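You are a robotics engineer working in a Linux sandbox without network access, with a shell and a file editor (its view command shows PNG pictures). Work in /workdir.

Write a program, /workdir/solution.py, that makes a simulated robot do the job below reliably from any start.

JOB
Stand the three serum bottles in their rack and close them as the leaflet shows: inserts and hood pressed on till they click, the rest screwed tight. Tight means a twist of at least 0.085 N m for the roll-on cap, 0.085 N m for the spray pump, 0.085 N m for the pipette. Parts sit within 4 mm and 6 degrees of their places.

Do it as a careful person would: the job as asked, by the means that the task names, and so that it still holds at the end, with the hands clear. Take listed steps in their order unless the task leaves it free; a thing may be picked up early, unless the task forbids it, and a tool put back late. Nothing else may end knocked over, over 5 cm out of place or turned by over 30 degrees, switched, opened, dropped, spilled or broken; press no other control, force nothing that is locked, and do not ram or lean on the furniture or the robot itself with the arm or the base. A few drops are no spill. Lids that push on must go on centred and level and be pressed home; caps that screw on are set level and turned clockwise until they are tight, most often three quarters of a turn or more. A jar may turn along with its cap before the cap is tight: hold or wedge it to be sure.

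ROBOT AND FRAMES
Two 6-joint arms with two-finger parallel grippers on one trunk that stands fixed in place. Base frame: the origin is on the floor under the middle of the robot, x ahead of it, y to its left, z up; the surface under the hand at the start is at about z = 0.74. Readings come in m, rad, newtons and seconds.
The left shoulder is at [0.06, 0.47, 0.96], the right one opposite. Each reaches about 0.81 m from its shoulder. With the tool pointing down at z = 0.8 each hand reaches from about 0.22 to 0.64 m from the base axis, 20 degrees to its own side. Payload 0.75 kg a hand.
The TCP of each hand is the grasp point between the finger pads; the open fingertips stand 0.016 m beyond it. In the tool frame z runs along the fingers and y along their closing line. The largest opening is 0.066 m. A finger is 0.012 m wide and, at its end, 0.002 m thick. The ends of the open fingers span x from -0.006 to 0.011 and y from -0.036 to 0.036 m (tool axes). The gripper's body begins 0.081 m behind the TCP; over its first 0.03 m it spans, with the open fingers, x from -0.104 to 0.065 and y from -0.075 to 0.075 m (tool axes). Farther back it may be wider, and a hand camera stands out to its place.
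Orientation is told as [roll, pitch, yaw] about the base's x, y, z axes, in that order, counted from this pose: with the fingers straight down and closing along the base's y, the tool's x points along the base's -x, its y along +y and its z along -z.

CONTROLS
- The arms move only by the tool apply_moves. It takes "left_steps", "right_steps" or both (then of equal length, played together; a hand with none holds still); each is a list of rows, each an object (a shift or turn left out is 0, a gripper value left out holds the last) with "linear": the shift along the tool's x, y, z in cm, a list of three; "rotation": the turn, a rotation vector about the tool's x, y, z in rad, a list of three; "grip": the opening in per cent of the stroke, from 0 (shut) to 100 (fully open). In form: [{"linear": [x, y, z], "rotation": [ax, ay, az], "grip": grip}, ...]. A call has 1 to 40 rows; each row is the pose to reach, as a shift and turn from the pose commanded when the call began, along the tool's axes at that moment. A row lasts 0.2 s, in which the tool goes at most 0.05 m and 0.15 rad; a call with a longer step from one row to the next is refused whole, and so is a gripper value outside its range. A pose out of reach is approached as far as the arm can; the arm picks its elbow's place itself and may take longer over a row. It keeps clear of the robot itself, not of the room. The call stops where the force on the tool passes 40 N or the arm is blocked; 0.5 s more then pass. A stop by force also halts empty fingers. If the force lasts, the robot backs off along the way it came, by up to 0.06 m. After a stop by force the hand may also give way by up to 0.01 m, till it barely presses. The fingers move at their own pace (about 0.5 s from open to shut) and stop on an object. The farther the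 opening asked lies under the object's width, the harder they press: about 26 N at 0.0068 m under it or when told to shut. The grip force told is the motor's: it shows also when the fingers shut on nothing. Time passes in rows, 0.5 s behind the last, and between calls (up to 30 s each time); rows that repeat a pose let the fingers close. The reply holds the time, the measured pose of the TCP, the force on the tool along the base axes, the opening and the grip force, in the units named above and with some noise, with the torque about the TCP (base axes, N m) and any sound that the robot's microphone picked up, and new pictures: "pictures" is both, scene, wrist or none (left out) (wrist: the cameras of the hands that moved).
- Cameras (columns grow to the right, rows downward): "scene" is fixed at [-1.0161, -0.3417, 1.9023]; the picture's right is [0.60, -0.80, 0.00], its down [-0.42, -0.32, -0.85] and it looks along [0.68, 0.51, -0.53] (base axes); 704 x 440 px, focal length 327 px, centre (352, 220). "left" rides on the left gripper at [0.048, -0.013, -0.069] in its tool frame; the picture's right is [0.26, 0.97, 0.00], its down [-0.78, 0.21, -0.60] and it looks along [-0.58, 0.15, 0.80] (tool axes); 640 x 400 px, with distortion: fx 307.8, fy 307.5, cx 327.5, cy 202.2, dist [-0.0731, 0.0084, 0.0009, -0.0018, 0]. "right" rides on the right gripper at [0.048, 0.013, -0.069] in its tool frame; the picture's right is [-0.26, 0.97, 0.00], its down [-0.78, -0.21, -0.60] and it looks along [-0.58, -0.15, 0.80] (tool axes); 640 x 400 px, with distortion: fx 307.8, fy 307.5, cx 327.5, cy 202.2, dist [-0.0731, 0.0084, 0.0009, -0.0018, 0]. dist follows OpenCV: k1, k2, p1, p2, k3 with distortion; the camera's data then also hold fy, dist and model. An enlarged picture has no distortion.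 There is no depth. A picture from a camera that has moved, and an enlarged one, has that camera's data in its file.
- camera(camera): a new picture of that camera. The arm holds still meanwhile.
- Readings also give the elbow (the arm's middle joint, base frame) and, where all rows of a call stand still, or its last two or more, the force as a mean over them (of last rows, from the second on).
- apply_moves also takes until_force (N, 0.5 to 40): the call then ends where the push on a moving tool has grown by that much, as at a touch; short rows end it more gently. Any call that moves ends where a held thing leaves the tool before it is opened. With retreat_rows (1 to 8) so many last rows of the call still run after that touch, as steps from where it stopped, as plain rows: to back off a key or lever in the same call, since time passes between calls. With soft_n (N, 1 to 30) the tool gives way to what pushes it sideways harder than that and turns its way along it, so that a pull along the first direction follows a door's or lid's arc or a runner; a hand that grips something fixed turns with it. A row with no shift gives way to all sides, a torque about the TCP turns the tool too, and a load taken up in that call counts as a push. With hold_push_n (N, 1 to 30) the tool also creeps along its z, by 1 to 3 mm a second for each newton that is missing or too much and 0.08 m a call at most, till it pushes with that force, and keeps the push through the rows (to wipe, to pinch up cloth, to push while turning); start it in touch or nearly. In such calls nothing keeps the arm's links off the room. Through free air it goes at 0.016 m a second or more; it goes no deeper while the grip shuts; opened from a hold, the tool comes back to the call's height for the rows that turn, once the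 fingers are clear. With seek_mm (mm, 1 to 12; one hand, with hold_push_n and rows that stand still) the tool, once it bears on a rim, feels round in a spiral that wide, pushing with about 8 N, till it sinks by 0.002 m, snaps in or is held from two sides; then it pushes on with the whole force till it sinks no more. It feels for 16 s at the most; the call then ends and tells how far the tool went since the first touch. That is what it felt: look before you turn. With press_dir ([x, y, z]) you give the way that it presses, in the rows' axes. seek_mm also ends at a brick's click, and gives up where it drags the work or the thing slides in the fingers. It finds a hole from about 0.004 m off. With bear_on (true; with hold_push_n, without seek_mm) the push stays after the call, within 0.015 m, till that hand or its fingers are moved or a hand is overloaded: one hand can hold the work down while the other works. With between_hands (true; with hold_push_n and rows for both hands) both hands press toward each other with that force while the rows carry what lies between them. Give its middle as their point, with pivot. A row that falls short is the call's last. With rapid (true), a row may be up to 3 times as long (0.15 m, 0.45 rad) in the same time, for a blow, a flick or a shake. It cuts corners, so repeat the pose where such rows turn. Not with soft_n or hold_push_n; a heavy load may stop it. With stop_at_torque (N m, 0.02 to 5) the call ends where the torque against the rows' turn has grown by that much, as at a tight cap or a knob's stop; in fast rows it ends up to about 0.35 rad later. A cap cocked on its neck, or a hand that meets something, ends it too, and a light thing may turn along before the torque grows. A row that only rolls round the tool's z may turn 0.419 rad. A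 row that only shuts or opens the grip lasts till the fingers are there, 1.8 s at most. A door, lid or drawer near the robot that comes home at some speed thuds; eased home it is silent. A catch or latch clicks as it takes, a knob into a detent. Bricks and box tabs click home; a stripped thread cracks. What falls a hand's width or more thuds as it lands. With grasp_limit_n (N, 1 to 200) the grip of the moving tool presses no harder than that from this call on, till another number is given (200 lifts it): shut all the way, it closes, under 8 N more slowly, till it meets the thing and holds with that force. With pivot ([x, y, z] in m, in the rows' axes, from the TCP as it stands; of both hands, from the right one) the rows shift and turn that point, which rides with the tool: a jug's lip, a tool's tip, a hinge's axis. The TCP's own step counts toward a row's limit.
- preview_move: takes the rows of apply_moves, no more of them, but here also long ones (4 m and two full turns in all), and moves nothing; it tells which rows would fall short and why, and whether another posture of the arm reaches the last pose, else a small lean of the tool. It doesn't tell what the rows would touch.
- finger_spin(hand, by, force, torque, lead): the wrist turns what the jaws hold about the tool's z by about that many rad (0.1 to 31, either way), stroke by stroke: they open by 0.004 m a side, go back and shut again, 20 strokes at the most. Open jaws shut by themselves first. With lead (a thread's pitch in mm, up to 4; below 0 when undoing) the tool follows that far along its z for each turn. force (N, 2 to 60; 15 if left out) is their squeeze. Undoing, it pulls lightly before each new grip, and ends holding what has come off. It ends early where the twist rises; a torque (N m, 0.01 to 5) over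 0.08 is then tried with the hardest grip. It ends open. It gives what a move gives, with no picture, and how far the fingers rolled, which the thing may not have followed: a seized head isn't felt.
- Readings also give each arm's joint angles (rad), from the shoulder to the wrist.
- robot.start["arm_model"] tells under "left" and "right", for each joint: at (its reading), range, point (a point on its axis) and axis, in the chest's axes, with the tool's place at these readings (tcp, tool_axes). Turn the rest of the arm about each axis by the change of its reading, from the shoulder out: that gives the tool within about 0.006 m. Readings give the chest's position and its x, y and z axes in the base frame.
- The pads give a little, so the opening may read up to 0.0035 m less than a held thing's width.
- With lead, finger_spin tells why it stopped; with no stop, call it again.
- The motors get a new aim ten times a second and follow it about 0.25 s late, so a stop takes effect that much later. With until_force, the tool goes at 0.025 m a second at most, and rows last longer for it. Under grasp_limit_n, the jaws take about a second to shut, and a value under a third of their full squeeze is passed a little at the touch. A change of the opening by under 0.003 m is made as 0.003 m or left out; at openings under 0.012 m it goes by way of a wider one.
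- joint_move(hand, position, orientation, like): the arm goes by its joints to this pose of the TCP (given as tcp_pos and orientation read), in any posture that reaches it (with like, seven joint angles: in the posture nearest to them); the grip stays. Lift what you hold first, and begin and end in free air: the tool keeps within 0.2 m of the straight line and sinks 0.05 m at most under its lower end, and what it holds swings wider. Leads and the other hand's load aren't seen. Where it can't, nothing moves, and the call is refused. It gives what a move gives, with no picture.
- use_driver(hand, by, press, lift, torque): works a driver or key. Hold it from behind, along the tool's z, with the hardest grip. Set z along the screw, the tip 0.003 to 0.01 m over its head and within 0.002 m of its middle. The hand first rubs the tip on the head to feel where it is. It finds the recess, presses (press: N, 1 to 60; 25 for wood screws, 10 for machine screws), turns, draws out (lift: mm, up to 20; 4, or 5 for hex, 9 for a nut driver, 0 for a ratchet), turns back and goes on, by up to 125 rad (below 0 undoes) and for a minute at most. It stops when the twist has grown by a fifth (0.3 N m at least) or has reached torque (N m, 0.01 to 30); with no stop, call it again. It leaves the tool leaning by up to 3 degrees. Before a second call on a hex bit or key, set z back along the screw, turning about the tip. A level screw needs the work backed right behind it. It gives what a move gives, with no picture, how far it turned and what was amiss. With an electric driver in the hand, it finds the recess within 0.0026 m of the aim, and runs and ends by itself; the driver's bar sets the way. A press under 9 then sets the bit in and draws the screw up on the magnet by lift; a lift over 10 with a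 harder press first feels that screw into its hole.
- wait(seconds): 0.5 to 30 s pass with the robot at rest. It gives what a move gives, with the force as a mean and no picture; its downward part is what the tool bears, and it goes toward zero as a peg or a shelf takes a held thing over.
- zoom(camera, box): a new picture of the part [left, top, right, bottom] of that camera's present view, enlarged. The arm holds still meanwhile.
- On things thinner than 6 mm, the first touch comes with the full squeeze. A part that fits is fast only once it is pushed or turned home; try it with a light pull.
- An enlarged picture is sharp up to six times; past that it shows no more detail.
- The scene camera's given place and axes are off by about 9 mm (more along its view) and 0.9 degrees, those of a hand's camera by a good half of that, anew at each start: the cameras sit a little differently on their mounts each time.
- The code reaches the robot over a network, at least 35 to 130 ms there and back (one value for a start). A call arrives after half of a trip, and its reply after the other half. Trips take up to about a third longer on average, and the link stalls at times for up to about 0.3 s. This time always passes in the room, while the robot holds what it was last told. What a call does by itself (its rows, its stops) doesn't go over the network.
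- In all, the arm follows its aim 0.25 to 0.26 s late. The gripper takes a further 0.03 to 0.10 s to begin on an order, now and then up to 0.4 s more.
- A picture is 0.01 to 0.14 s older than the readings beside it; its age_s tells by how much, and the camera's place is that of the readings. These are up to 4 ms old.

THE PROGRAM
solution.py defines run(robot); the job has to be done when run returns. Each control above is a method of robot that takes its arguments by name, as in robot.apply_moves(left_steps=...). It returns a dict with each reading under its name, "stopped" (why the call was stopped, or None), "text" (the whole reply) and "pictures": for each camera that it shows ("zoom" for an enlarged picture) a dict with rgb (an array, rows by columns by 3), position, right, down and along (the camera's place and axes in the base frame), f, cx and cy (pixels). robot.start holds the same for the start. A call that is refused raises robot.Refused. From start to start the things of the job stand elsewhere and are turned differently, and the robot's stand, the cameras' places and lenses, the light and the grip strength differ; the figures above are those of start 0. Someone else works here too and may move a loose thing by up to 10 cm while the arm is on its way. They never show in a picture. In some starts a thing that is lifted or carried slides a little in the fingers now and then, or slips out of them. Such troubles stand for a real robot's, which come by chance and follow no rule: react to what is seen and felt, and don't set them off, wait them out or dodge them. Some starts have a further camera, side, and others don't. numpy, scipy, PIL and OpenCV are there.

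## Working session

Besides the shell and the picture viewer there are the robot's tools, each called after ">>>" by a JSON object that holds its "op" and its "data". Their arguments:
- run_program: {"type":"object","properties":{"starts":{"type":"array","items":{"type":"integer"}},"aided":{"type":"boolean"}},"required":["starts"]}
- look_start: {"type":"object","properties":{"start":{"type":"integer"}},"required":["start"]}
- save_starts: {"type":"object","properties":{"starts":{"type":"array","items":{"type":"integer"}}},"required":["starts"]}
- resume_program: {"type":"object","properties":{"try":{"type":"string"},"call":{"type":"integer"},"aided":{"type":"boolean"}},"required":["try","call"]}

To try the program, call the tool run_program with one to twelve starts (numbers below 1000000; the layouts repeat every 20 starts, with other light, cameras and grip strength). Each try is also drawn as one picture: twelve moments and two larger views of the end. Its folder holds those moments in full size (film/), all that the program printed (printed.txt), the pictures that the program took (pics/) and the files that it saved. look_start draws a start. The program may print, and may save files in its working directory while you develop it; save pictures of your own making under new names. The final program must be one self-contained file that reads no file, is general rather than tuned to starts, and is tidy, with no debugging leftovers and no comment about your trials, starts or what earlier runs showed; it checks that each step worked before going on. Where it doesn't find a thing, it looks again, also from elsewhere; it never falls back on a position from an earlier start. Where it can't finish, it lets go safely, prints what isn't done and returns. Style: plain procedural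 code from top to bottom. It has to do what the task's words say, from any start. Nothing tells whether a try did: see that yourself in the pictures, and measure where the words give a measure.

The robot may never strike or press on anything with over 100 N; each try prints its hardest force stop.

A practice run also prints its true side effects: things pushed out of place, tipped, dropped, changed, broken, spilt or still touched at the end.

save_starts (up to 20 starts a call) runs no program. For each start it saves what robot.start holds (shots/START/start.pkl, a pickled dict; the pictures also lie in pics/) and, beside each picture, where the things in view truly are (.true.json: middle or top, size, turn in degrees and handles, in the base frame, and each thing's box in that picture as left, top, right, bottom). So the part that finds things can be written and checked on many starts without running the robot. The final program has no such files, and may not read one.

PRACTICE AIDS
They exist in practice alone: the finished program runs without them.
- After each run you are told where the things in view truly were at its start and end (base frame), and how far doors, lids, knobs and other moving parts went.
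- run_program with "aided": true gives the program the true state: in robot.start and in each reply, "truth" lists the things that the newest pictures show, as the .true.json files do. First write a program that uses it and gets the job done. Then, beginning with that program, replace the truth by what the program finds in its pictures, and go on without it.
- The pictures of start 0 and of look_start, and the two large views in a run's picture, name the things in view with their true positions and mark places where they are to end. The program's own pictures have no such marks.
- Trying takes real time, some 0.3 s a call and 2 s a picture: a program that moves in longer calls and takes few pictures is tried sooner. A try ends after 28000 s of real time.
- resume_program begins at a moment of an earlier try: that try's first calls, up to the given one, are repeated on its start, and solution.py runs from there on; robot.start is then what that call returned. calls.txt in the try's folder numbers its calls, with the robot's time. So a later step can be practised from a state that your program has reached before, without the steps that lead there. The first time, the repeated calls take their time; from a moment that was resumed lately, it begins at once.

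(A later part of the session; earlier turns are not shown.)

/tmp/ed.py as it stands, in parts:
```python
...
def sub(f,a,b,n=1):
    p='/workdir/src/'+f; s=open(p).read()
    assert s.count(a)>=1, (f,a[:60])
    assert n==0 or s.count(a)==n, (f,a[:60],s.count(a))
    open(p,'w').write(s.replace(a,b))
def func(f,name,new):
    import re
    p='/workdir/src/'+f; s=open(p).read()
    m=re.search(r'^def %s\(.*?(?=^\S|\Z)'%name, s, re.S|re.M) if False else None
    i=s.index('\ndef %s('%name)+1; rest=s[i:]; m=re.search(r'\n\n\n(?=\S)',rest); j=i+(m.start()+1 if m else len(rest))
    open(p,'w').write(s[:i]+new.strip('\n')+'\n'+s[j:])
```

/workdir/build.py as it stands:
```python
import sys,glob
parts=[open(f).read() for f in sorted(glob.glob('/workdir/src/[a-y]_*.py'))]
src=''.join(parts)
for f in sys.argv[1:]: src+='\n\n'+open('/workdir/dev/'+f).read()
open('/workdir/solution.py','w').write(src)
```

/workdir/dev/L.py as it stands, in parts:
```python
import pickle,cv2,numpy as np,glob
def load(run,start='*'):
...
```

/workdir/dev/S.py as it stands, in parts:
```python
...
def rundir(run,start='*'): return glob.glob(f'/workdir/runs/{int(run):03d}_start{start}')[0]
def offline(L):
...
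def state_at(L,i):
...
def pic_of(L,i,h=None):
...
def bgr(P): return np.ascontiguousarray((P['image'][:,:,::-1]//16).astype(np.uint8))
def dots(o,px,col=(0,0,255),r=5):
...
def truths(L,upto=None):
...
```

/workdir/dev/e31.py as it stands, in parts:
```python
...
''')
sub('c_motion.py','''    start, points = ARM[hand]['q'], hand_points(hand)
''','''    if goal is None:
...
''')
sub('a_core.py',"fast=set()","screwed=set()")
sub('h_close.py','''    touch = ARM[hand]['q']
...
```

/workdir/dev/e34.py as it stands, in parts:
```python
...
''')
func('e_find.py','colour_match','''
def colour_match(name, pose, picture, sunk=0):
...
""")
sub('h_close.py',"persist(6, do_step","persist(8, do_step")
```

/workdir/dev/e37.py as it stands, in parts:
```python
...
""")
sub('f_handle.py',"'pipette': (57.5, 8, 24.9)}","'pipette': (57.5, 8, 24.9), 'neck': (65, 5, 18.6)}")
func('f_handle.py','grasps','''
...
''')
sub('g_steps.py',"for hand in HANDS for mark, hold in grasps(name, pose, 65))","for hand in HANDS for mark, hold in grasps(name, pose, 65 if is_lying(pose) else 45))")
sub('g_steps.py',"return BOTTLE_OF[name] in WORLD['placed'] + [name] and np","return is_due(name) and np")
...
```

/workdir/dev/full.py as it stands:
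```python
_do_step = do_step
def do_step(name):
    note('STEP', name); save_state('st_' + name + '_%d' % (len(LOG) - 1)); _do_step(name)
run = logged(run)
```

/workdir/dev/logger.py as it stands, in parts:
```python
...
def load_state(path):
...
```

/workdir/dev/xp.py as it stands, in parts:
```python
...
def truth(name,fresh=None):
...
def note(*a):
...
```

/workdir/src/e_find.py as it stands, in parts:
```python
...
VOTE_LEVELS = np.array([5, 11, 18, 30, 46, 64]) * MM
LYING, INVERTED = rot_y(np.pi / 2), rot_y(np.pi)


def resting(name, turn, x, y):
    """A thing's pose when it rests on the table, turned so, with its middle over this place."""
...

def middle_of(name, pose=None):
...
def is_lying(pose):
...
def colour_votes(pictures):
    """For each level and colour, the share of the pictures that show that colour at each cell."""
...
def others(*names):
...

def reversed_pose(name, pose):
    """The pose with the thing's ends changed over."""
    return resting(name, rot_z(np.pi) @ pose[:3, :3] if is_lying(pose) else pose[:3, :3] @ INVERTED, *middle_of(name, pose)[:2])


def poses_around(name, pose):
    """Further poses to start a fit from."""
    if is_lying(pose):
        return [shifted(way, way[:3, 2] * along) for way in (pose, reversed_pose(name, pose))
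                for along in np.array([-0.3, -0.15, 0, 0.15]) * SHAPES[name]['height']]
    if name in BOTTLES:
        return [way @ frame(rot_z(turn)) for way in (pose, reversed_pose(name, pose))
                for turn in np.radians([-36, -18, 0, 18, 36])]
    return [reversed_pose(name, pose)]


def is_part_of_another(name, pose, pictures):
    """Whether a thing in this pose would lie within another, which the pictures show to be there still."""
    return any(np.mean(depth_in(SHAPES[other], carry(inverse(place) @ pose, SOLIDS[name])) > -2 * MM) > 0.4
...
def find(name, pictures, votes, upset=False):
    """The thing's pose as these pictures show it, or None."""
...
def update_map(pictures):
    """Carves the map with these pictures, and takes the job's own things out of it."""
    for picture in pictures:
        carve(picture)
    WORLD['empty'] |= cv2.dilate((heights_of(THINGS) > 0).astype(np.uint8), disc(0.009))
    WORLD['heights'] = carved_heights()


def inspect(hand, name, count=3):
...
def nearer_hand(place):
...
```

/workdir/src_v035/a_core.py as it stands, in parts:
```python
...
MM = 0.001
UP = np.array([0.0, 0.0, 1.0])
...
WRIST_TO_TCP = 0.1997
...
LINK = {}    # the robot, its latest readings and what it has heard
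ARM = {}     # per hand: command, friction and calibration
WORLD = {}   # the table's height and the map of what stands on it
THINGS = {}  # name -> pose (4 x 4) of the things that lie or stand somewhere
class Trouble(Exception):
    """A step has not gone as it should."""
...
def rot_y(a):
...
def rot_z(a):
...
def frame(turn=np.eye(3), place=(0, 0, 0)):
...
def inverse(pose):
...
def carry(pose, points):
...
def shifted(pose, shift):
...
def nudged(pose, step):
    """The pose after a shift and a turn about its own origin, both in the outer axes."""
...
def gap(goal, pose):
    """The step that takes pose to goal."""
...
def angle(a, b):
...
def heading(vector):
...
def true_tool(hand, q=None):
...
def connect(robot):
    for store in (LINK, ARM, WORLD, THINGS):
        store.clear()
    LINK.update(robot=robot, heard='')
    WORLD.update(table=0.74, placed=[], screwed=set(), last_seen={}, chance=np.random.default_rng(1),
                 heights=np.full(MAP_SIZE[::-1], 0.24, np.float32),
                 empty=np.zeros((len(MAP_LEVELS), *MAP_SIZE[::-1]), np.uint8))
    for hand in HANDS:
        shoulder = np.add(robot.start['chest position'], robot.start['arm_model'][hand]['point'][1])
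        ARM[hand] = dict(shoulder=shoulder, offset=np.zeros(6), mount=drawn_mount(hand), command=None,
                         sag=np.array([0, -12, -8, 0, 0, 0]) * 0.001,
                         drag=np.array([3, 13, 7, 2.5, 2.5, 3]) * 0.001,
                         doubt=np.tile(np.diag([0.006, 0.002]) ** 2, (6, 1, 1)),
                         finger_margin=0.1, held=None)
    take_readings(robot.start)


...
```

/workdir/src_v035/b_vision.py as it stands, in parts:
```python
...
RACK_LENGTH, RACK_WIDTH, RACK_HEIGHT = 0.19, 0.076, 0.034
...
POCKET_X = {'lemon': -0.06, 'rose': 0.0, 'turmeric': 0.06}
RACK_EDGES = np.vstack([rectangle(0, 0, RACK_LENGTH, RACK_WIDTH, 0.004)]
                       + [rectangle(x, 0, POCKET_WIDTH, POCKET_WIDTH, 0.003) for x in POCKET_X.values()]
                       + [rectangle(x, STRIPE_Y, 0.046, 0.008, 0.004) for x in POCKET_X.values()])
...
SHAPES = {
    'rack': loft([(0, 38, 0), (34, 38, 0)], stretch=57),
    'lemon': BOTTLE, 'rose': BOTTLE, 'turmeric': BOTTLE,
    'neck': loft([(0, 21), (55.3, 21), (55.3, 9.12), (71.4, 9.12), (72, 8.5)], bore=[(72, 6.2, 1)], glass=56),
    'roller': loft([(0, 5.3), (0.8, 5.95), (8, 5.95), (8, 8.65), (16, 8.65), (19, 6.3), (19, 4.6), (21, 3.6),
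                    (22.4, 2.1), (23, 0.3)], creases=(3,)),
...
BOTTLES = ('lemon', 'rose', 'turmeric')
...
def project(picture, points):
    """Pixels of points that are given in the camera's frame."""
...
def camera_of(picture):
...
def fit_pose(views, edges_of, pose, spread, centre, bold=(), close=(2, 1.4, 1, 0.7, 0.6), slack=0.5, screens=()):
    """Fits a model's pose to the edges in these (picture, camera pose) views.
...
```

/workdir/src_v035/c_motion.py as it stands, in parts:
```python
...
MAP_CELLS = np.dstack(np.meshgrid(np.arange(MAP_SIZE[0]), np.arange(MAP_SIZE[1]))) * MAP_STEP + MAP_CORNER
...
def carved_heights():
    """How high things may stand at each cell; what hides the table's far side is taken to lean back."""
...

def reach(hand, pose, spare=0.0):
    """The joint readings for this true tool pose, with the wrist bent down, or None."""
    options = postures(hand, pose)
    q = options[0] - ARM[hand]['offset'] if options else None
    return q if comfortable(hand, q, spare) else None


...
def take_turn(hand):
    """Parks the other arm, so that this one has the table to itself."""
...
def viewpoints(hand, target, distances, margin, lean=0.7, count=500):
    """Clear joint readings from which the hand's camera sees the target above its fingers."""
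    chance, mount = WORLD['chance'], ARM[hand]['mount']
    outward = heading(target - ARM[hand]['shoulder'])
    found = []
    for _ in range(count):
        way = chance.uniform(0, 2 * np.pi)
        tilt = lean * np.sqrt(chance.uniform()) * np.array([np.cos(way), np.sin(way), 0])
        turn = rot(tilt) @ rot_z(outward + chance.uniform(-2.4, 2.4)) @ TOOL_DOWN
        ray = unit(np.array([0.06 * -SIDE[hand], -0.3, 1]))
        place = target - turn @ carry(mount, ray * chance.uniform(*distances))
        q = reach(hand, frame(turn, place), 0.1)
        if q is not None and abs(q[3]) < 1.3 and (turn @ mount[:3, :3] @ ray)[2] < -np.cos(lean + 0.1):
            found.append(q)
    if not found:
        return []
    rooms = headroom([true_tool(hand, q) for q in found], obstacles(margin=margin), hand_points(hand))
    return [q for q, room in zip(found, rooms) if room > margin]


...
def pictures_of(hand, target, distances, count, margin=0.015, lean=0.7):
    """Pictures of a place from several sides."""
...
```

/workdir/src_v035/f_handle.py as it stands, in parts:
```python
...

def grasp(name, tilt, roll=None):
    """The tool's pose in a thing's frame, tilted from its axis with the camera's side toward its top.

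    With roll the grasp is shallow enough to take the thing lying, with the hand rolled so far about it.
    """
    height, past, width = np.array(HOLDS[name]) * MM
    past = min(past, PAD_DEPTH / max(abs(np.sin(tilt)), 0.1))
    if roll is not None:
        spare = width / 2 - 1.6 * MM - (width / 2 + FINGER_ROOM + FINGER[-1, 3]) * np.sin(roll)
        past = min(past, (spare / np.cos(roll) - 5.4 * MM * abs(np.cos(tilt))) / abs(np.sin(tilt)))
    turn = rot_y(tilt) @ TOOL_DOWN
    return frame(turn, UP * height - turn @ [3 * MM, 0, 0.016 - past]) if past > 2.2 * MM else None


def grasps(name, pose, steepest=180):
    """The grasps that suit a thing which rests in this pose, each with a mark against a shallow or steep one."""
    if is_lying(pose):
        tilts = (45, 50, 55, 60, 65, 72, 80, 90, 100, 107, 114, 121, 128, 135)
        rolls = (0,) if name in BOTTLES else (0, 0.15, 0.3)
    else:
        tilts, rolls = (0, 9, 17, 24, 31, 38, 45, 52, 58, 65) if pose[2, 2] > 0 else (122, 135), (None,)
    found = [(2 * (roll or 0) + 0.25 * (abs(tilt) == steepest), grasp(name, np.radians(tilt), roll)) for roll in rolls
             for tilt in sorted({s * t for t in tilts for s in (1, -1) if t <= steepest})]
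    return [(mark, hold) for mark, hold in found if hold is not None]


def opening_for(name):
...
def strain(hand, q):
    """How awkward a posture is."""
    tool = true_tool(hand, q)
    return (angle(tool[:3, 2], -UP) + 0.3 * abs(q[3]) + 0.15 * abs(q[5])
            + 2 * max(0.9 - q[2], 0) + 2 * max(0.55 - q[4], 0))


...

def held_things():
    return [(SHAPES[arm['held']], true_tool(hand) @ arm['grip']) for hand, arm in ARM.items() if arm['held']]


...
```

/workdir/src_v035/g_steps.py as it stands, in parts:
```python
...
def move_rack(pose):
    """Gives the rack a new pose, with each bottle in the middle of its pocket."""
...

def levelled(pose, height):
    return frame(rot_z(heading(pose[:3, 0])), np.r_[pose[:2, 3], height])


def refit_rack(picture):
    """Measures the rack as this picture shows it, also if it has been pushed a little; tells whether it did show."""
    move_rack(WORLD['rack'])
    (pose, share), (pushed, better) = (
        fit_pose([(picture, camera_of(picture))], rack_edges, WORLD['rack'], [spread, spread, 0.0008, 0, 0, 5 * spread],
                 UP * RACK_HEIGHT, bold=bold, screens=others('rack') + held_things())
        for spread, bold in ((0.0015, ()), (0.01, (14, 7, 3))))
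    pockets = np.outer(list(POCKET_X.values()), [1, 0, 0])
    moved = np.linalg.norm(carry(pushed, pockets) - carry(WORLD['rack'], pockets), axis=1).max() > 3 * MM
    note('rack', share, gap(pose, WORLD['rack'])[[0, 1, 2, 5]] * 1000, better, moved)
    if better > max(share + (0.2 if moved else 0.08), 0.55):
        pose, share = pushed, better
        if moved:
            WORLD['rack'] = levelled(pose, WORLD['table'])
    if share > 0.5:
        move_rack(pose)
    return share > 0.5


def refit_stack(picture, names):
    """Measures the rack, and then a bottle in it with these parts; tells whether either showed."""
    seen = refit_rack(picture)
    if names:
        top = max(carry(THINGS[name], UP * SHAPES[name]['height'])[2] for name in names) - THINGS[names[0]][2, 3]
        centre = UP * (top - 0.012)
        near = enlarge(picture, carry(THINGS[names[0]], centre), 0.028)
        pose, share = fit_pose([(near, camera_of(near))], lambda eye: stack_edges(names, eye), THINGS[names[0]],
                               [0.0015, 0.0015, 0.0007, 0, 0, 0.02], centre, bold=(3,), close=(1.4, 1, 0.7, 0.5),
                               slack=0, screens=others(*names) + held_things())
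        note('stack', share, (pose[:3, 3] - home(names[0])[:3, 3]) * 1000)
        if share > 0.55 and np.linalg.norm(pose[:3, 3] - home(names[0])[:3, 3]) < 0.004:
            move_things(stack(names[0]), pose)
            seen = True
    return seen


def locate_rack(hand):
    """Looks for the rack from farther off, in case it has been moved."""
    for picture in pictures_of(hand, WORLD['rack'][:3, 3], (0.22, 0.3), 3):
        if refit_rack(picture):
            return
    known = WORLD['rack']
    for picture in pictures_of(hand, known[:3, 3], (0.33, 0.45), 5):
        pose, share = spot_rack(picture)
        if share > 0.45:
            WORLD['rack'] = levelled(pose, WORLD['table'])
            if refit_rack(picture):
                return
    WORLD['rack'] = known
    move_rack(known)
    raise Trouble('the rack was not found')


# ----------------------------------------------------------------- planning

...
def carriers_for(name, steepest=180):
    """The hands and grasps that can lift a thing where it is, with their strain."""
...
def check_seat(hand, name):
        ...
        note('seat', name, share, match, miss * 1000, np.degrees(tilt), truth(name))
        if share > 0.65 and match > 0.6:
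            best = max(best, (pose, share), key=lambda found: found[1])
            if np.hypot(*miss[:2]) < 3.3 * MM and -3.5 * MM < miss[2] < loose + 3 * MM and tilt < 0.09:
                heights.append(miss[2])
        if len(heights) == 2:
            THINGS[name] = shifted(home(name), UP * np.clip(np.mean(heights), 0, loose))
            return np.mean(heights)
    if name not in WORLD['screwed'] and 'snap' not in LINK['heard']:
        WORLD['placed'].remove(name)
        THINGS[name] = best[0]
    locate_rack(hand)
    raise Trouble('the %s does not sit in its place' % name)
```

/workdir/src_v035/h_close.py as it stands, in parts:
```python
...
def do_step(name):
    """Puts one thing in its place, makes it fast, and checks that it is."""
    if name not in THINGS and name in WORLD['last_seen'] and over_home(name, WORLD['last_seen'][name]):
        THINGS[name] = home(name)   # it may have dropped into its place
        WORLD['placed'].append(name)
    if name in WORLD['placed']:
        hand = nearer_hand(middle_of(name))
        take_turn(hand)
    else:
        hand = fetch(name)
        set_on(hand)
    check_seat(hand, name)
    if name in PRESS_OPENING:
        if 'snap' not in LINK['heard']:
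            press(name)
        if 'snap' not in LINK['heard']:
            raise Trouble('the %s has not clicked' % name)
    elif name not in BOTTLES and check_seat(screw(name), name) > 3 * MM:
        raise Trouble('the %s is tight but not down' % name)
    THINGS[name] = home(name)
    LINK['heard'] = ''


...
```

```bash
cd /workdir/dev; cat > m5.py <<'EOF'
from S import *
L=load(35,81); offline(L); load_state(rundir(35,81)+'/st_pump_761.pkl')
R0=nudged(WORLD['rack'],np.array([-0.0018,-0.0018,0,0,0,-0.011]))
ims=[]
for i in (837,1039,1079,1081,1083,1085):
    state_at(L,i); P=pic_of(L,i)
    o=bgr(P); dots(o,project(P,carry(inverse(camera_of(P))@R0,RACK_EDGES[:,:3])),r=6); ims.append(o)
cv2.imwrite('/workdir/pics/m3.png',np.vstack([np.hstack(ims[:3]),np.hstack(ims[3:])]))
EOF
python3 m5.py
```

```text
(no output)
```

View /workdir/pics/m3.png

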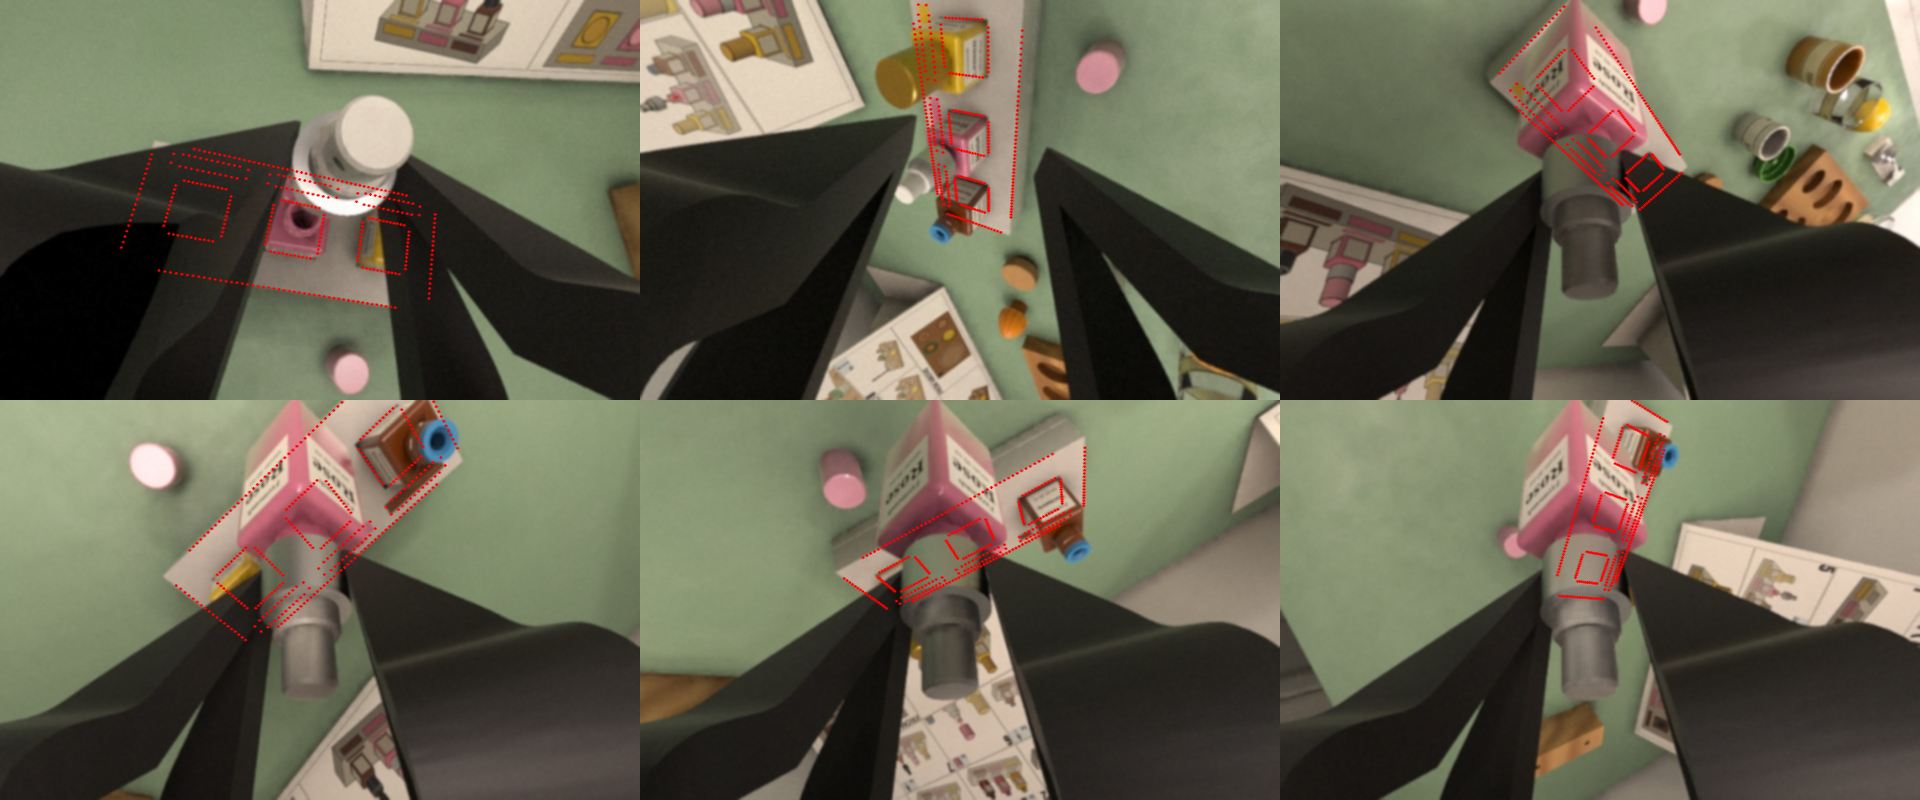

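```bash
cd /workdir/dev; cat > e38.py <<'EOF'
from ed import *
# 1 tilted lying poses
sub('e_find.py',"LYING, INVERTED = rot_y(np.pi / 2), rot_y(np.pi)\n",
"""LYING, INVERTED = rot_y(np.pi / 2), rot_y(np.pi)
SLANTS = {'roller': (70,), 'wiper': (70,), 'pump': (105,), 'pipette': (77, 104)}   # further ways to lie, in degrees
""")
func('e_find.py','poses_around','''
def poses_around(name, pose):
    """Further poses to start a fit from."""
    if is_lying(pose):
        ways = [resting(name, rot_z(heading(pose[:3, 2]) + turn) @ rot_y(slant), *middle_of(name, pose)[:2])
                for turn in (0, np.pi) for slant in np.radians([90, *SLANTS.get(name, ())])]
        return [shifted(way, way[:3, 2] * [along, along, 0]) for way in ways
                for along in np.array([-0.3, -0.15, 0, 0.15]) * SHAPES[name]['height']]
    if name in BOTTLES:
        return [way @ frame(rot_z(turn)) for way in (pose, inverted(name, pose))
                for turn in np.radians([-36, -18, 0, 18, 36])]
    return [inverted(name, pose)]
''')
func('e_find.py','reversed_pose','''
def inverted(name, pose):
    """A standing thing's pose with its ends changed over."""
    return resting(name, pose[:3, :3] @ INVERTED, *middle_of(name, pose)[:2])
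''')
# 2 further grasp heights on lying bottles
sub('f_handle.py','def grasp(name, tilt, roll=None):','def grasp(name, tilt, roll=None, lower=0):')
sub('f_handle.py',"""    With roll the grasp is shallow enough to take the thing lying, with the hand rolled so far about it.
""","""    With roll the grasp is shallow enough to take the thing lying, with the hand rolled so far about it.
    lower moves the grasp toward the thing's foot.
""")
sub('f_handle.py',"return frame(turn, UP * height - turn @ [3 * MM, 0, 0.016 - past])","return frame(turn, UP * (height - lower) - turn @ [3 * MM, 0, 0.016 - past])")
func('f_handle.py','grasps','''
def grasps(name, pose, steepest=180):
    """The grasps that suit a thing which rests in this pose, each with a mark against an unusual one."""
    if is_lying(pose):
        tilts = (45, 50, 55, 60, 65, 72, 80, 90, 100, 107, 114, 121, 128, 135)
        kinds = [(0, 0), (0, 0.018), (0, 0.036)] if name in BOTTLES else [(0, 0), (0.15, 0), (0.3, 0)]
    else:
        tilts, kinds = (0, 9, 17, 24, 31, 38, 45, 52, 58, 65) if pose[2, 2] > 0 else (122, 135), [(None, 0)]
    found = [(2 * (roll or 0) + 30 * lower + 0.25 * (abs(tilt) == steepest), grasp(name, np.radians(tilt), roll, lower))
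             for roll, lower in kinds for tilt in sorted({s * t for t in tilts for s in (1, -1) if t <= steepest})]
    return [(mark, hold) for mark, hold in found if hold is not None]
''')
# 3 the table's ends
sub('a_core.py',"    WORLD.update(table=0.74, placed=[],","    WORLD.update(table=0.74, ends=(-0.6, 0.6), placed=[],")
sub('c_motion.py','''def reach(hand, pose, spare=0.0):''','''def overhang(tool):
    """How far the wrist, or the gripper as it turns, comes out over an end of the table, where a wall may stand."""
    ys, radii = carry(tool, [(0, 0, -0.1), (0, 0, -WRIST_TO_TCP)])[:, 1], np.array([0.11, 0.06])
    return max(0, *(WORLD['ends'][0] + radii - ys), *(ys + radii - WORLD['ends'][1]))


def reach(hand, pose, spare=0.0):''')
sub('c_motion.py',"""        q = reach(hand, frame(turn, place), 0.1)
""","""        q = None if overhang(frame(turn, place)) else reach(hand, frame(turn, place), 0.1)
""")
sub('f_handle.py',"+ 2 * max(0.9 - q[2], 0) + 2 * max(0.55 - q[4], 0))","+ 2 * max(0.9 - q[2], 0) + 2 * max(0.55 - q[4], 0) + 25 * overhang(tool))")
sub('e_find.py',"""    WORLD['heights'] = carved_heights()
""","""    WORLD['heights'] = carved_heights()
    WORLD['ends'] = MAP_CELLS[WORLD['top'] > 0][[0, -1], 1]
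""")
# 4 the rack
func('f_handle.py','held_things','''
def held_in(pictures):
    """The shape and the pose of what the hand held as it took each of these pictures."""
    return [(SHAPES[arm['held']], true_tool(picture['hand'], picture['q']) @ arm['grip'])
            for picture in pictures for arm in [ARM[picture['hand']]] if arm['held']]
''')
func('g_steps.py','refit_rack','''
def rack_shift(pose):
    """How far this pose puts the pockets from where they are known to be."""
    pockets = np.outer(list(POCKET_X.values()), [1, 0, 0])
    return np.linalg.norm((carry(pose, pockets) - carry(WORLD['rack'], pockets))[:, :2], axis=1).max()


def fit_rack(pictures, pose, spread, bold=()):
    """Refines a pose of the rack, with all that stands in it; gives it and the share of edges met."""
    move_rack(pose)
    return fit_pose([(picture, camera_of(picture)) for picture in pictures], rack_edges, pose,
                    [spread, spread, 0.0008, 0, 0, 5 * spread], UP * RACK_HEIGHT, bold=bold,
                    screens=others('rack') + held_in(pictures))


def refit_rack(picture):
    """Measures the rack as this picture shows it; tells whether it did show, and near its known place."""
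    pose, share = fit_rack([picture], WORLD['rack'], 0.0015)
    pushed, better = fit_rack([picture], WORLD['rack'], 0.01, (14, 7, 3))
    note('rack', share, gap(pose, WORLD['rack'])[[0, 1, 2, 5]] * 1000, better, rack_shift(pushed) * 1000)
    if better > max(share + 0.08, 0.55) and rack_shift(pushed) < 3 * MM:
        pose, share = pushed, better
    if share > 0.5:
        move_rack(pose)
    return share > max(0.5, better - 0.2)
''')
sub('g_steps.py',"screens=others(*names) + held_things())","screens=others(*names) + held_in([near]))")
func('g_steps.py','locate_rack','''
def locate_rack(hand):
    """Measures the rack anew from several sides, wherever it may have been pushed; tells whether it had been."""
    take_turn(hand)
    for distances in ((0.22, 0.3), (0.33, 0.45)):
        pictures = pictures_of(hand, WORLD['rack'][:3, 3], distances, 4)
        spotted = [levelled(pose) for pose, share in map(spot_rack, pictures) if share > 0.4]
        pose, share = max((fit_rack(pictures, start, 0.005, bold) for start in [WORLD['rack']] + spotted
                           for bold in ((), (6, 3))), key=lambda found: found[1])
        note('anchor', hand, share, gap(pose, WORLD['rack'])[[0, 1, 2, 5]] * 1000, len(spotted), truth('rack'))
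        moved = rack_shift(pose) > 1.5 * MM
        if share > 0.5:
            WORLD['rack'] = levelled(pose)
        move_rack(WORLD['rack'])
        if share > 0.5:
            return moved
    raise Trouble('the rack was not found')
''')
func('g_steps.py','levelled','''
def levelled(pose):
    return frame(rot_z(heading(pose[:3, 0])), np.r_[pose[:2, 3], WORLD['table']])
''')
sub('g_steps.py',"""    if name not in WORLD['screwed'] and 'snap' not in LINK['heard']:
        WORLD['placed'].remove(name)
        THINGS[name] = best[0]
    locate_rack(hand)
""","""    if not locate_rack(hand) and name not in WORLD['screwed'] and 'snap' not in LINK['heard']:
        WORLD['placed'].remove(name)
        THINGS[name] = best[0]
""")
sub('h_close.py','''    """Puts one thing in its place, makes it fast, and checks that it is."""
''','''    """Puts one thing in its place, makes it fast, and checks that it is."""
    if rack_shift(THINGS['rack']) > 1.3 * MM:
        locate_rack(nearer_hand(middle_of('rack')))
''')
EOF
python3 e38.py; grep -n "reversed_pose\|held_things\|levelled" ../src/*.py
```

```text
../src/g_steps.py:71:def levelled(pose):
../src/g_steps.py:123:        spotted = [levelled(pose) for pose, share in map(spot_rack, pictures) if share > 0.4]
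../src/g_steps.py:129:            WORLD['rack'] = levelled(pose)
```

```bash
cd /workdir/dev; cat > m6.py <<'EOF'
from S import *
import time
L=load(35,81); offline(L); load_state(rundir(35,81)+'/st_pump_761.pkl'); R0=WORLD['rack'].copy()
state_at(L,1039); WORLD['placed']=L[1039][4]['small']['placed']; pics=[pic_of(L,i) for i in (1039,1041,1043)]
for d in ([0,0,0,0,0,0],[-.0035,-.006,0,0,0,0],list(R0[:3,0]*0.06)+[0,0,0],[.05,-.04,0,0,0,.2]):
    t=time.time(); WORLD['rack']=nudged(R0,np.array(d,float))
    spotted=[levelled(p) for p,s in map(spot_rack,pics) if s>0.4]
    r=[fit_rack(pics,s,0.005,b) for s in [WORLD['rack']]+spotted for b in((),(6,3))]
    print(np.array(d)*1000,len(spotted),'%.1fs'%(time.time()-t),*['%s %.2f'%(gap(p,R0)[[0,1,5]]*1000,s) for p,s in r])
# 76
L=load(35,76); offline(L); load_state(rundir(35,76)+'/st_pump_669.pkl'); state_at(L,700); THINGS.pop('pump',None)
pics=[pic_of(L,i) for i in range(680,777) if L[i][0]=='apply_moves' and L[i][3]['pictures'] and 'survey' in L[i][1]]
print(len(pics),truths(L,777)['pump'])
for n in (6,14,len(pics)):
    t=time.time(); p=find('pump',pics[:n],colour_votes(pics[:n]),upset=True); print(n,None if p is None else (carry(p,UP*0.043),np.degrees(angle(p[:3,2],UP))),'%.1fs'%(time.time()-t))
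# 87
L=load(35,87); offline(L)
for f in sorted(glob.glob(rundir(35,87)+'/st_turmeric*'),key=lambda f:int(f.split('_')[-1][:-4]))[1:4]:
    load_state(f); n=int(f.split('_')[-1][:-4])
    j=[i for i in range(n,len(L)) if 'turmeric' in L[i][4]['things'] and 'inspect' not in L[i][1]]
    THINGS.clear(); THINGS.update(L[j[0]][4]['things']); p=THINGS['turmeric']
    t=time.time(); c=carriers_for('turmeric')
    print(n,p[:3,3],p[:3,2],[(round(a,2),h,round(np.degrees(np.arctan2(-g[0,2],-g[2,2]))),round(g[2,3]*1000)) for a,h,g in c[:5]],'%.1fs'%(time.time()-t))
EOF
python3 m6.py; grep "inspect\|TROUBLE" ../runs/035_start76/notes.txt | tail -12 | cut -c1-120
```

```text
[0 0 0 0 0 0] 2 2.2s [ -1.71  -1.09 -11.32] 0.75 [ -1.95  -1.96 -11.35] 0.79 [ 5.66  5.26 -9.55] 0.28 [  0.25   4.4  -10.8 ] 0.56 [ -1.82  -1.87 -11.29] 0.78 [ -1.82  -1.87 -11.3 ] 0.78
[-3.5 -6.   0.   0.   0.   0. ] 2 2.1s [ -2.69  -4.21 -10.46] 0.70 [ -1.77  -1.75 -11.44] 0.76 [ 5.66  5.26 -9.55] 0.28 [  1.79   9.38 -10.6 ] 0.55 [ -1.82  -1.87 -11.29] 0.78 [ -1.82  -1.87 -11.3 ] 0.78
[17.49 57.4   0.    0.    0.    0.  ] 2 2.1s [ 16.2   56.11 -11.2 ] 0.48 [ 16.06  55.03 -10.95] 0.53 [ 5.66  5.26 -9.55] 0.28 [  1.78   9.38 -10.6 ] 0.55 [ -1.82  -1.87 -11.29] 0.78 [ -1.82  -1.87 -11.29] 0.78
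[ 50. -40.   0.   0.   0. 200.] 2 2.1s [ 51.96 -39.29 202.59] 0.19 [ 54.74 -36.05 197.02] 0.23 [ 5.66  5.26 -9.55] 0.28 [  1.11   7.45 -10.72] 0.55 [ -1.82  -1.87 -11.29] 0.78 [ -1.82  -1.87 -11.3 ] 0.78
42 {'name': 'spray pump', 'centre': [0.32, -0.147, 0.757], 'size': [0.025, 0.025, 0.086], 'yaw': 176.0, 'tilt': 105, 'foot_top_z': [0.731, 0.784]}
6 (array([ 0.32, -0.15,  0.76]), np.float64(105.33432842285984)) 8.7s
14 (array([ 0.32, -0.15,  0.76]), np.float64(105.17664795839003)) 9.8s
42 (array([ 0.32, -0.14,  0.76]), np.float64(105.35069463601576)) 10.9s
377 [0.51 0.03 0.76] [-0.38  0.92  0.  ] [(np.float64(2.28), 'left', 80, 12), (np.float64(2.45), 'left', -80, 17)] 0.1s
423 [0.52 0.06 0.76] [-0.39  0.92  0.01] [] 0.1s
436 [0.52 0.06 0.76] [-0.39  0.92  0.01] [] 0.1s
#426 inspect wiper 1.00 1.00 [406.5,-31.1,740.0]
#491 inspect cap 1.00 1.00 [375.9,-102.3,752.8]
#524 inspect cap 1.00 1.00 [332.1,-446.5,754.3]
#678 inspect pump 0.03 0.08 [326.4,-236.1,753.6]
#776 TROUBLE the pump was not found 
#880 TROUBLE the pump was not found 
#982 TROUBLE the pump was not found 
#1087 TROUBLE the pump was not found 
#1190 TROUBLE the pump was not found 
#1294 TROUBLE the pump was not found 
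#1401 TROUBLE the pump was not found 
#1506 TROUBLE the pump was not found 
```

```bash
cd /workdir/dev; cat > m7.py <<'EOF'
import glob,os,collections
for d in sorted(glob.glob('/workdir/runs/03[0-9]_start*')):
    if not os.path.exists(d+'/notes.txt') or '032_' in d: continue
    out=[]; step=None
    for l in open(d+'/notes.txt'):
        w=l.split()
        if len(w)>2 and w[1]=='STEP': step=w[2]
        if len(w)>2 and w[1]=='TROUBLE':
            t=' '.join(w[2:])[:48].replace('the ','').replace('has slipped out of fingers','SLIP').replace('is no longer where it was','MOVED')
            if not out or out[-1].split(' ',1)[1]!=t: out.append(w[0]+' '+t)
    if out: print(os.path.basename(d)[1:].replace('_start',':'),' | '.join(out[:6]))
EOF
python3 m7.py; cat k2.py
```

```text
30:2 #186 rose does not sit in its place | #312 rose was not found
31:40 #960 pipette cannot be put down as it is held
31:41 #161 rose SLIP | #1208 pipette cannot be put down as it is held
31:45 #361 roller cannot be put in its place as it is h
31:46 #541 cap MOVED
31:47 #332 rose does not go into its place | #706 cap MOVED | #1065 pump does not sit in its place | #1140 right arm was stopped: stopped in row 5 (rig | #1143 right arm was stopped on its way: stopped in | #1260 pump was not found
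33:57 #217 lemon SLIP | #277 lemon cannot be taken in a way that suits
33:58 #162 rose SLIP | #246 rose cannot be taken in a way that suits
33:59 #241 rose has slid too far in fingers | #468 roller MOVED
33:63 #502 cap MOVED
33:73 #206 lemon SLIP | #341 roller SLIP
34:57 #354 turmeric SLIP | #551 turmeric was not found
34:58 #608 robot refused apply_moves: row 1 steps farth | #643 roller does not sit in its place | #775 roller was not found | #1088 pump was not found | #1215 roller was not found
34:62 #590 roller has slid too far in fingers
34:65 #528 roller cannot be put in its place as it is h
34:68 #347 right arm could not go where it was sent | #350 there is no clear way for right arm
34:69 #647 cap can neither be taken nor pushed clear
35:76 #776 pump was not found
35:79 #156 rose SLIP
35:80 #784 right arm was stopped on its way: stopped in
35:81 #758 pump MOVED | #1043 pump does not sit in its place | #1094 rack was not found
35:87 #374 turmeric SLIP | #420 turmeric can neither be taken nor pushed cle
35:94 #1170 hood MOVED
from S import *
import sys
for run,st in [a.split(':') for a in sys.argv[1:]]:
    L=load(int(run),int(st))
    N=[l.split() for l in open(rundir(run,st)+'/notes.txt') if l.startswith('#')]
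    for w in N:
        if w[1]=='TROUBLE' and 'slipped' in w:
            i=int(w[0][1:]); name=w[3]; h='right' if 'right_steps' in L[i][2] else 'left'
            before=[t for l in L[:i] for t in l[3].get('truth') or [] if NAMES.get(t['name'])==name][-1]
            after=[t for l in L[i+1:] for t in l[3].get('truth') or [] if NAMES.get(t['name'])==name][:1]
            print(run,st,name,i,L[i][1],'from',np.round([l for l in L[:i] if h+'_tcp_pos' in l[3]][-1][3][h+'_tcp_pos'],3).tolist(),'stop',np.round(L[i][3][h+'_tcp_pos'],3).tolist(),'lands',[(a['centre'],a['tilt']) for a in after],L[i][3].get('heard'),L[i][3]['stopped'])
```

```bash
cd /workdir/dev; python3 k2.py 31:41 33:57 33:58 33:73 34:57 35:79 35:87 2>&1 | cut -c1-330; cat sum.py
```

```text
31 41 rose 161 do_step/do_step/set_on/travel/follow from [0.402, -0.103, 0.811] stop [0.41, -0.097, 0.882] lands [([0.428, -0.013, 0.756], 90)] None stopped in row 7 (right hand): the held thing left the tool; the commanded pose is now the measured one
33 57 lemon 217 do_step/do_step/set_on/travel/follow from [0.536, -0.096, 0.816] stop [0.535, -0.096, 0.888] lands [([0.516, -0.04, 0.756], 90)] None stopped in row 5 (right hand): the held thing left the tool; the commanded pose is now the measured one
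33 58 rose 162 do_step/do_step/fetch/relay/lay_down/travel/follow from [0.387, -0.139, 0.817] stop [0.386, -0.138, 0.886] lands [([0.425, -0.086, 0.756], 90)] None stopped in row 5 (right hand): the held thing left the tool; the commanded pose is now the measured one
33 73 lemon 206 do_step/do_step/fetch/pick/slide/follow from [0.346, -0.4, 0.792] stop [0.347, -0.4, 0.823] lands [([0.348, -0.417, 0.777], 5)] None stopped in row 6 (right hand): the held thing left the tool; the commanded pose is now the measured one
33 73 roller 341 do_step/do_step/fetch/relay/lay_down/travel/follow from [0.339, 0.026, 0.786] stop [0.416, -0.489, 0.794] lands [([0.453, -0.494, 0.751], 0)] None stopped in row 40 (right hand): the held thing left the tool; the commanded pose is now the measured one
34 57 turmeric 354 do_step/do_step/fetch/relay/lay_down/travel/follow from [0.365, -0.048, 0.794] stop [0.385, -0.094, 0.864] lands [([0.278, -0.119, 0.756], 90)] thud stopped in row 13 (right hand): the held thing left the tool; the commanded pose is now the measured one
35 79 rose 156 do_step/do_step/set_on/travel/follow from [0.509, -0.006, 0.806] stop [0.509, -0.007, 0.873] lands [([0.508, -0.068, 0.756], 90)] None stopped in row 5 (right hand): the held thing left the tool; the commanded pose is now the measured one
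35 79 rose 237 do_step/do_step/set_on/travel/follow from [0.467, -0.506, 0.821] stop [0.469, -0.502, 0.891] lands [([0.542, -0.512, 0.756], 90)] None stopped in row 6 (right hand): the held thing left the tool; the commanded pose is now the measured one
35 87 turmeric 374 do_step/do_step/fetch/relay/lay_down/travel/follow from [0.583, -0.003, 0.81] stop [0.571, -0.016, 0.921] lands [([0.501, 0.058, 0.756], 90)] None stopped in row 6 (right hand): the held thing left the tool; the commanded pose is now the measured one
import sys,glob,re
for d in sorted(glob.glob('/workdir/runs/%03d_start*'%int(sys.argv[1]))):
    if len(sys.argv)>2 and d.split('start')[1] not in sys.argv[2:]: continue
    N=[l.split() for l in open(d+'/notes.txt') if l.startswith('#')]
    out=[];cur=None
    for w in N:
        k=w[1]
        if k=='STEP': cur=dict(n=w[2],left=0,seat=0,x=[],held=[]); out.append(cur)
        elif cur is None: continue
        elif k=='left': cur['left']+=1
        elif k=='seat': cur['seat']+=1
        elif k=='held': cur['held'].append(float(w[4]))
        elif k=='relay' and w[3]!='inf': cur['x'].append('r')
        elif k=='pressed': cur['x'].append('P%s/%s'%(w[5],w[4].split('.')[0]))
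        elif k=='strokes': cur['x'].append('S%s'%w[4].split('.')[0])
        elif k=='stroke': cur['turned']=w[2]; cur['ns']=cur.get('ns',0)+1
        elif k=='stopped': cur['x'].append('STOP')
        elif k=='TROUBLE': cur['x'].append('!'+w[0]+' '+' '.join(w[3:9]))
    print(d.split('start')[1],' | '.join('%s L%d s%d h%.0f%s%s'%(c['n'][:3],c['left'],c['seat'],100*min(c['held'],default=0),''.join(' '+x for x in c['x']),' %s/%d'%(c['turned'],c['ns']) if 'ns' in c else '') for c in out[:16]))
```

```bash
cd /workdir/dev; cat k3.py; cat g5.py | head -40
```

```text
# Monte Carlo: random drop poses -> can it be taken? else does a shove exist, and does it help?
from S import *
import sys,time,collections
rng=np.random.default_rng(int(sys.argv[1]))
C=collections.Counter(); ims=[]
for st in (57,58,59,60,61,63,64,67,73,74):
  for step in (sys.argv[2].split(',')):
    try: L=restore(33,st,'st_'+step)
    except FileNotFoundError: continue
    if step not in THINGS: continue
    name=step; p0=middle_of(name)[:2]; del THINGS[name]
    for k in range(int(sys.argv[3])):
        room=room_on_table(obstacles((),0)[0])
        while True:
            pose=resting(name,rot_z(rng.uniform(0,6.3))@LYING,*(p0+rng.normal(size=2)*0.055))
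            if room[cells_of(carry(pose,SOLIDS[name]))].min()>0: break
        THINGS[name]=pose; n=0; res='ok'
        while not carriers_for(name):
            t=time.time()
            try: h,start,shift=plan_shove(name)
            except Trouble:
                res='stuck'; print(st,name,'stuck',n,middle_of(name)*1000,pose[:3,2],round(time.time()-t))
                v=showmap(obstacles((),0)[0]); r,c=cells_of(middle_of(name)); y,x=209-(c-60),339-(r-80); ims.append(cv2.resize(np.pad(v,((50,50),(50,50),(0,0)))[y:y+100,x:x+100],None,fx=2,fy=2,interpolation=0)); break
            n+=1; THINGS[name]=resting(name,rot_z(rng.normal()*0.4)@THINGS[name][:3,:3],*(middle_of(name)+shift)[:2])
            if n>3: res='many'; break
        C[name,res,n]+=1; del THINGS[name]
print(sorted(C.items()))
ims=[i for i in ims if i.shape==(200,200,3)]
if ims: cv2.imwrite('/tmp/m.png',np.vstack([np.hstack((ims+[ims[0]*0]*6)[k:k+6]) for k in range(0,len(ims),6)]))
from S import *
from S import _f
import sys
run,st,n,b=int(sys.argv[1]),int(sys.argv[2]),sys.argv[3],sys.argv[4]; a,z=int(sys.argv[5]),int(sys.argv[6])
h="right"; L=load(run,st); offline(L); ims=[]; labs=[]; z=min(z,len(L)-1)
for i in range(a,z+1):
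    state_at(L,i+1 if i+1<len(L) else i)
    if 'right_tcp_pos' in L[i][3]:
        take_readings(L[i][3]); h=[h for h in HANDS if h+'_steps' in L[i][2] or L[i][2].get('hand')==h]; h=h[0] if h else 'right'
    P=true_tool(h)@ARM[h]['grip'] if ARM[h]['held'] else None
    if len(sys.argv)<8 and 'right_tcp_pos' in L[i][3]: print(i,L[i][1][-20:],truth(n)[len(n):],truth(b)[len(b):],'' if P is None else _f((P[:3,3]-THINGS[b][:3,3])*1000) if b in THINGS else '',_f(ARM[h]['force']),'w%.1f'%(ARM[h]['width']*1000),extra(L[i][3])[:80])
    if L[i][3]['pictures']:
        p=pic_of(L,i,h); o=bgr(p)
        for name,pose in [(n,P if P is not None else THINGS.get(n)),(b,THINGS.get(b))]:
            if pose is not None and name!='rack':
                C=inverse(camera_of(p))@pose; dots(o,project(p,carry(C,shape_edges(SHAPES[name],inverse(C)[:3,3])[0])),r=6)
        ims.append(o); labs.append(i)
if ims: mont(ims[-9:],cols=2 if len(ims)<5 else 3,scale=0.8 if len(ims)<5 else 0.66,labels=labs[-9:])
```

```bash
cd /workdir/dev; time python3 k3.py 1 rose,lemon,turmeric 8 2>&1 | tail -30 | cut -c1-400
```

```text
60 turmeric stuck 1 [674.15 -60.68 756.07] [-0.67  0.74  0.  ] 1
67 turmeric stuck 0 [664.14  46.5  758.13] [0.11 0.99 0.  ] 1
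67 turmeric stuck 0 [716.86  19.69 758.13] [-0.41  0.91  0.  ] 1
67 turmeric stuck 1 [657.25 -77.55 758.13] [-0.51  0.86  0.  ] 1
67 turmeric stuck 0 [692.86 -17.19 758.13] [ 1.   -0.06  0.  ] 1
67 turmeric stuck 1 [616.79  43.38 758.13] [ 1.   -0.05  0.  ] 1
74 lemon stuck 0 [663.04  26.42 755.24] [ 0.32 -0.95  0.  ] 1
74 lemon stuck 1 [649.81  45.71 755.24] [-0.99  0.11  0.  ] 1
74 lemon stuck 0 [682.18  30.   755.24] [-0.01 -1.    0.  ] 1
74 lemon stuck 0 [689.56 -62.14 755.24] [-0.91  0.41  0.  ] 1
74 lemon stuck 0 [648.03 -40.66 755.24] [-0.32  0.95  0.  ] 1
74 lemon stuck 0 [694.13 -30.62 755.24] [ 0.76 -0.65  0.  ] 1
74 lemon stuck 0 [645.07   1.57 755.24] [-0.52 -0.85  0.  ] 1
74 turmeric stuck 0 [672.63  59.29 755.24] [-0.78 -0.62  0.  ] 1
74 turmeric stuck 0 [644.34 116.51 755.24] [-0.96 -0.27  0.  ] 1
74 turmeric stuck 2 [651.31  94.41 755.24] [0.92 0.39 0.  ] 2
74 turmeric stuck 0 [670.63  98.82 755.24] [-0.74  0.67  0.  ] 1
[(('lemon', 'ok', 0), 51), (('lemon', 'ok', 1), 5), (('lemon', 'ok', 2), 1), (('lemon', 'stuck', 0), 6), (('lemon', 'stuck', 1), 1), (('rose', 'ok', 0), 75), (('rose', 'ok', 1), 3), (('rose', 'ok', 2), 2), (('turmeric', 'ok', 0), 49), (('turmeric', 'ok', 1), 3), (('turmeric', 'ok', 2), 2), (('turmeric', 'stuck', 0), 6), (('turmeric', 'stuck', 1), 3), (('turmeric', 'stuck', 2), 1)]
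real	1m43.949s
user	1m43.871s
sys	0m0.256s
```

```bash
cd /workdir; python3 build.py logger.py xp.py full.py; python3 -c "import ast;ast.parse(open('solution.py').read())"; rm -rf src_v036; cp -r src src_v036
```

```text
(no output)
```

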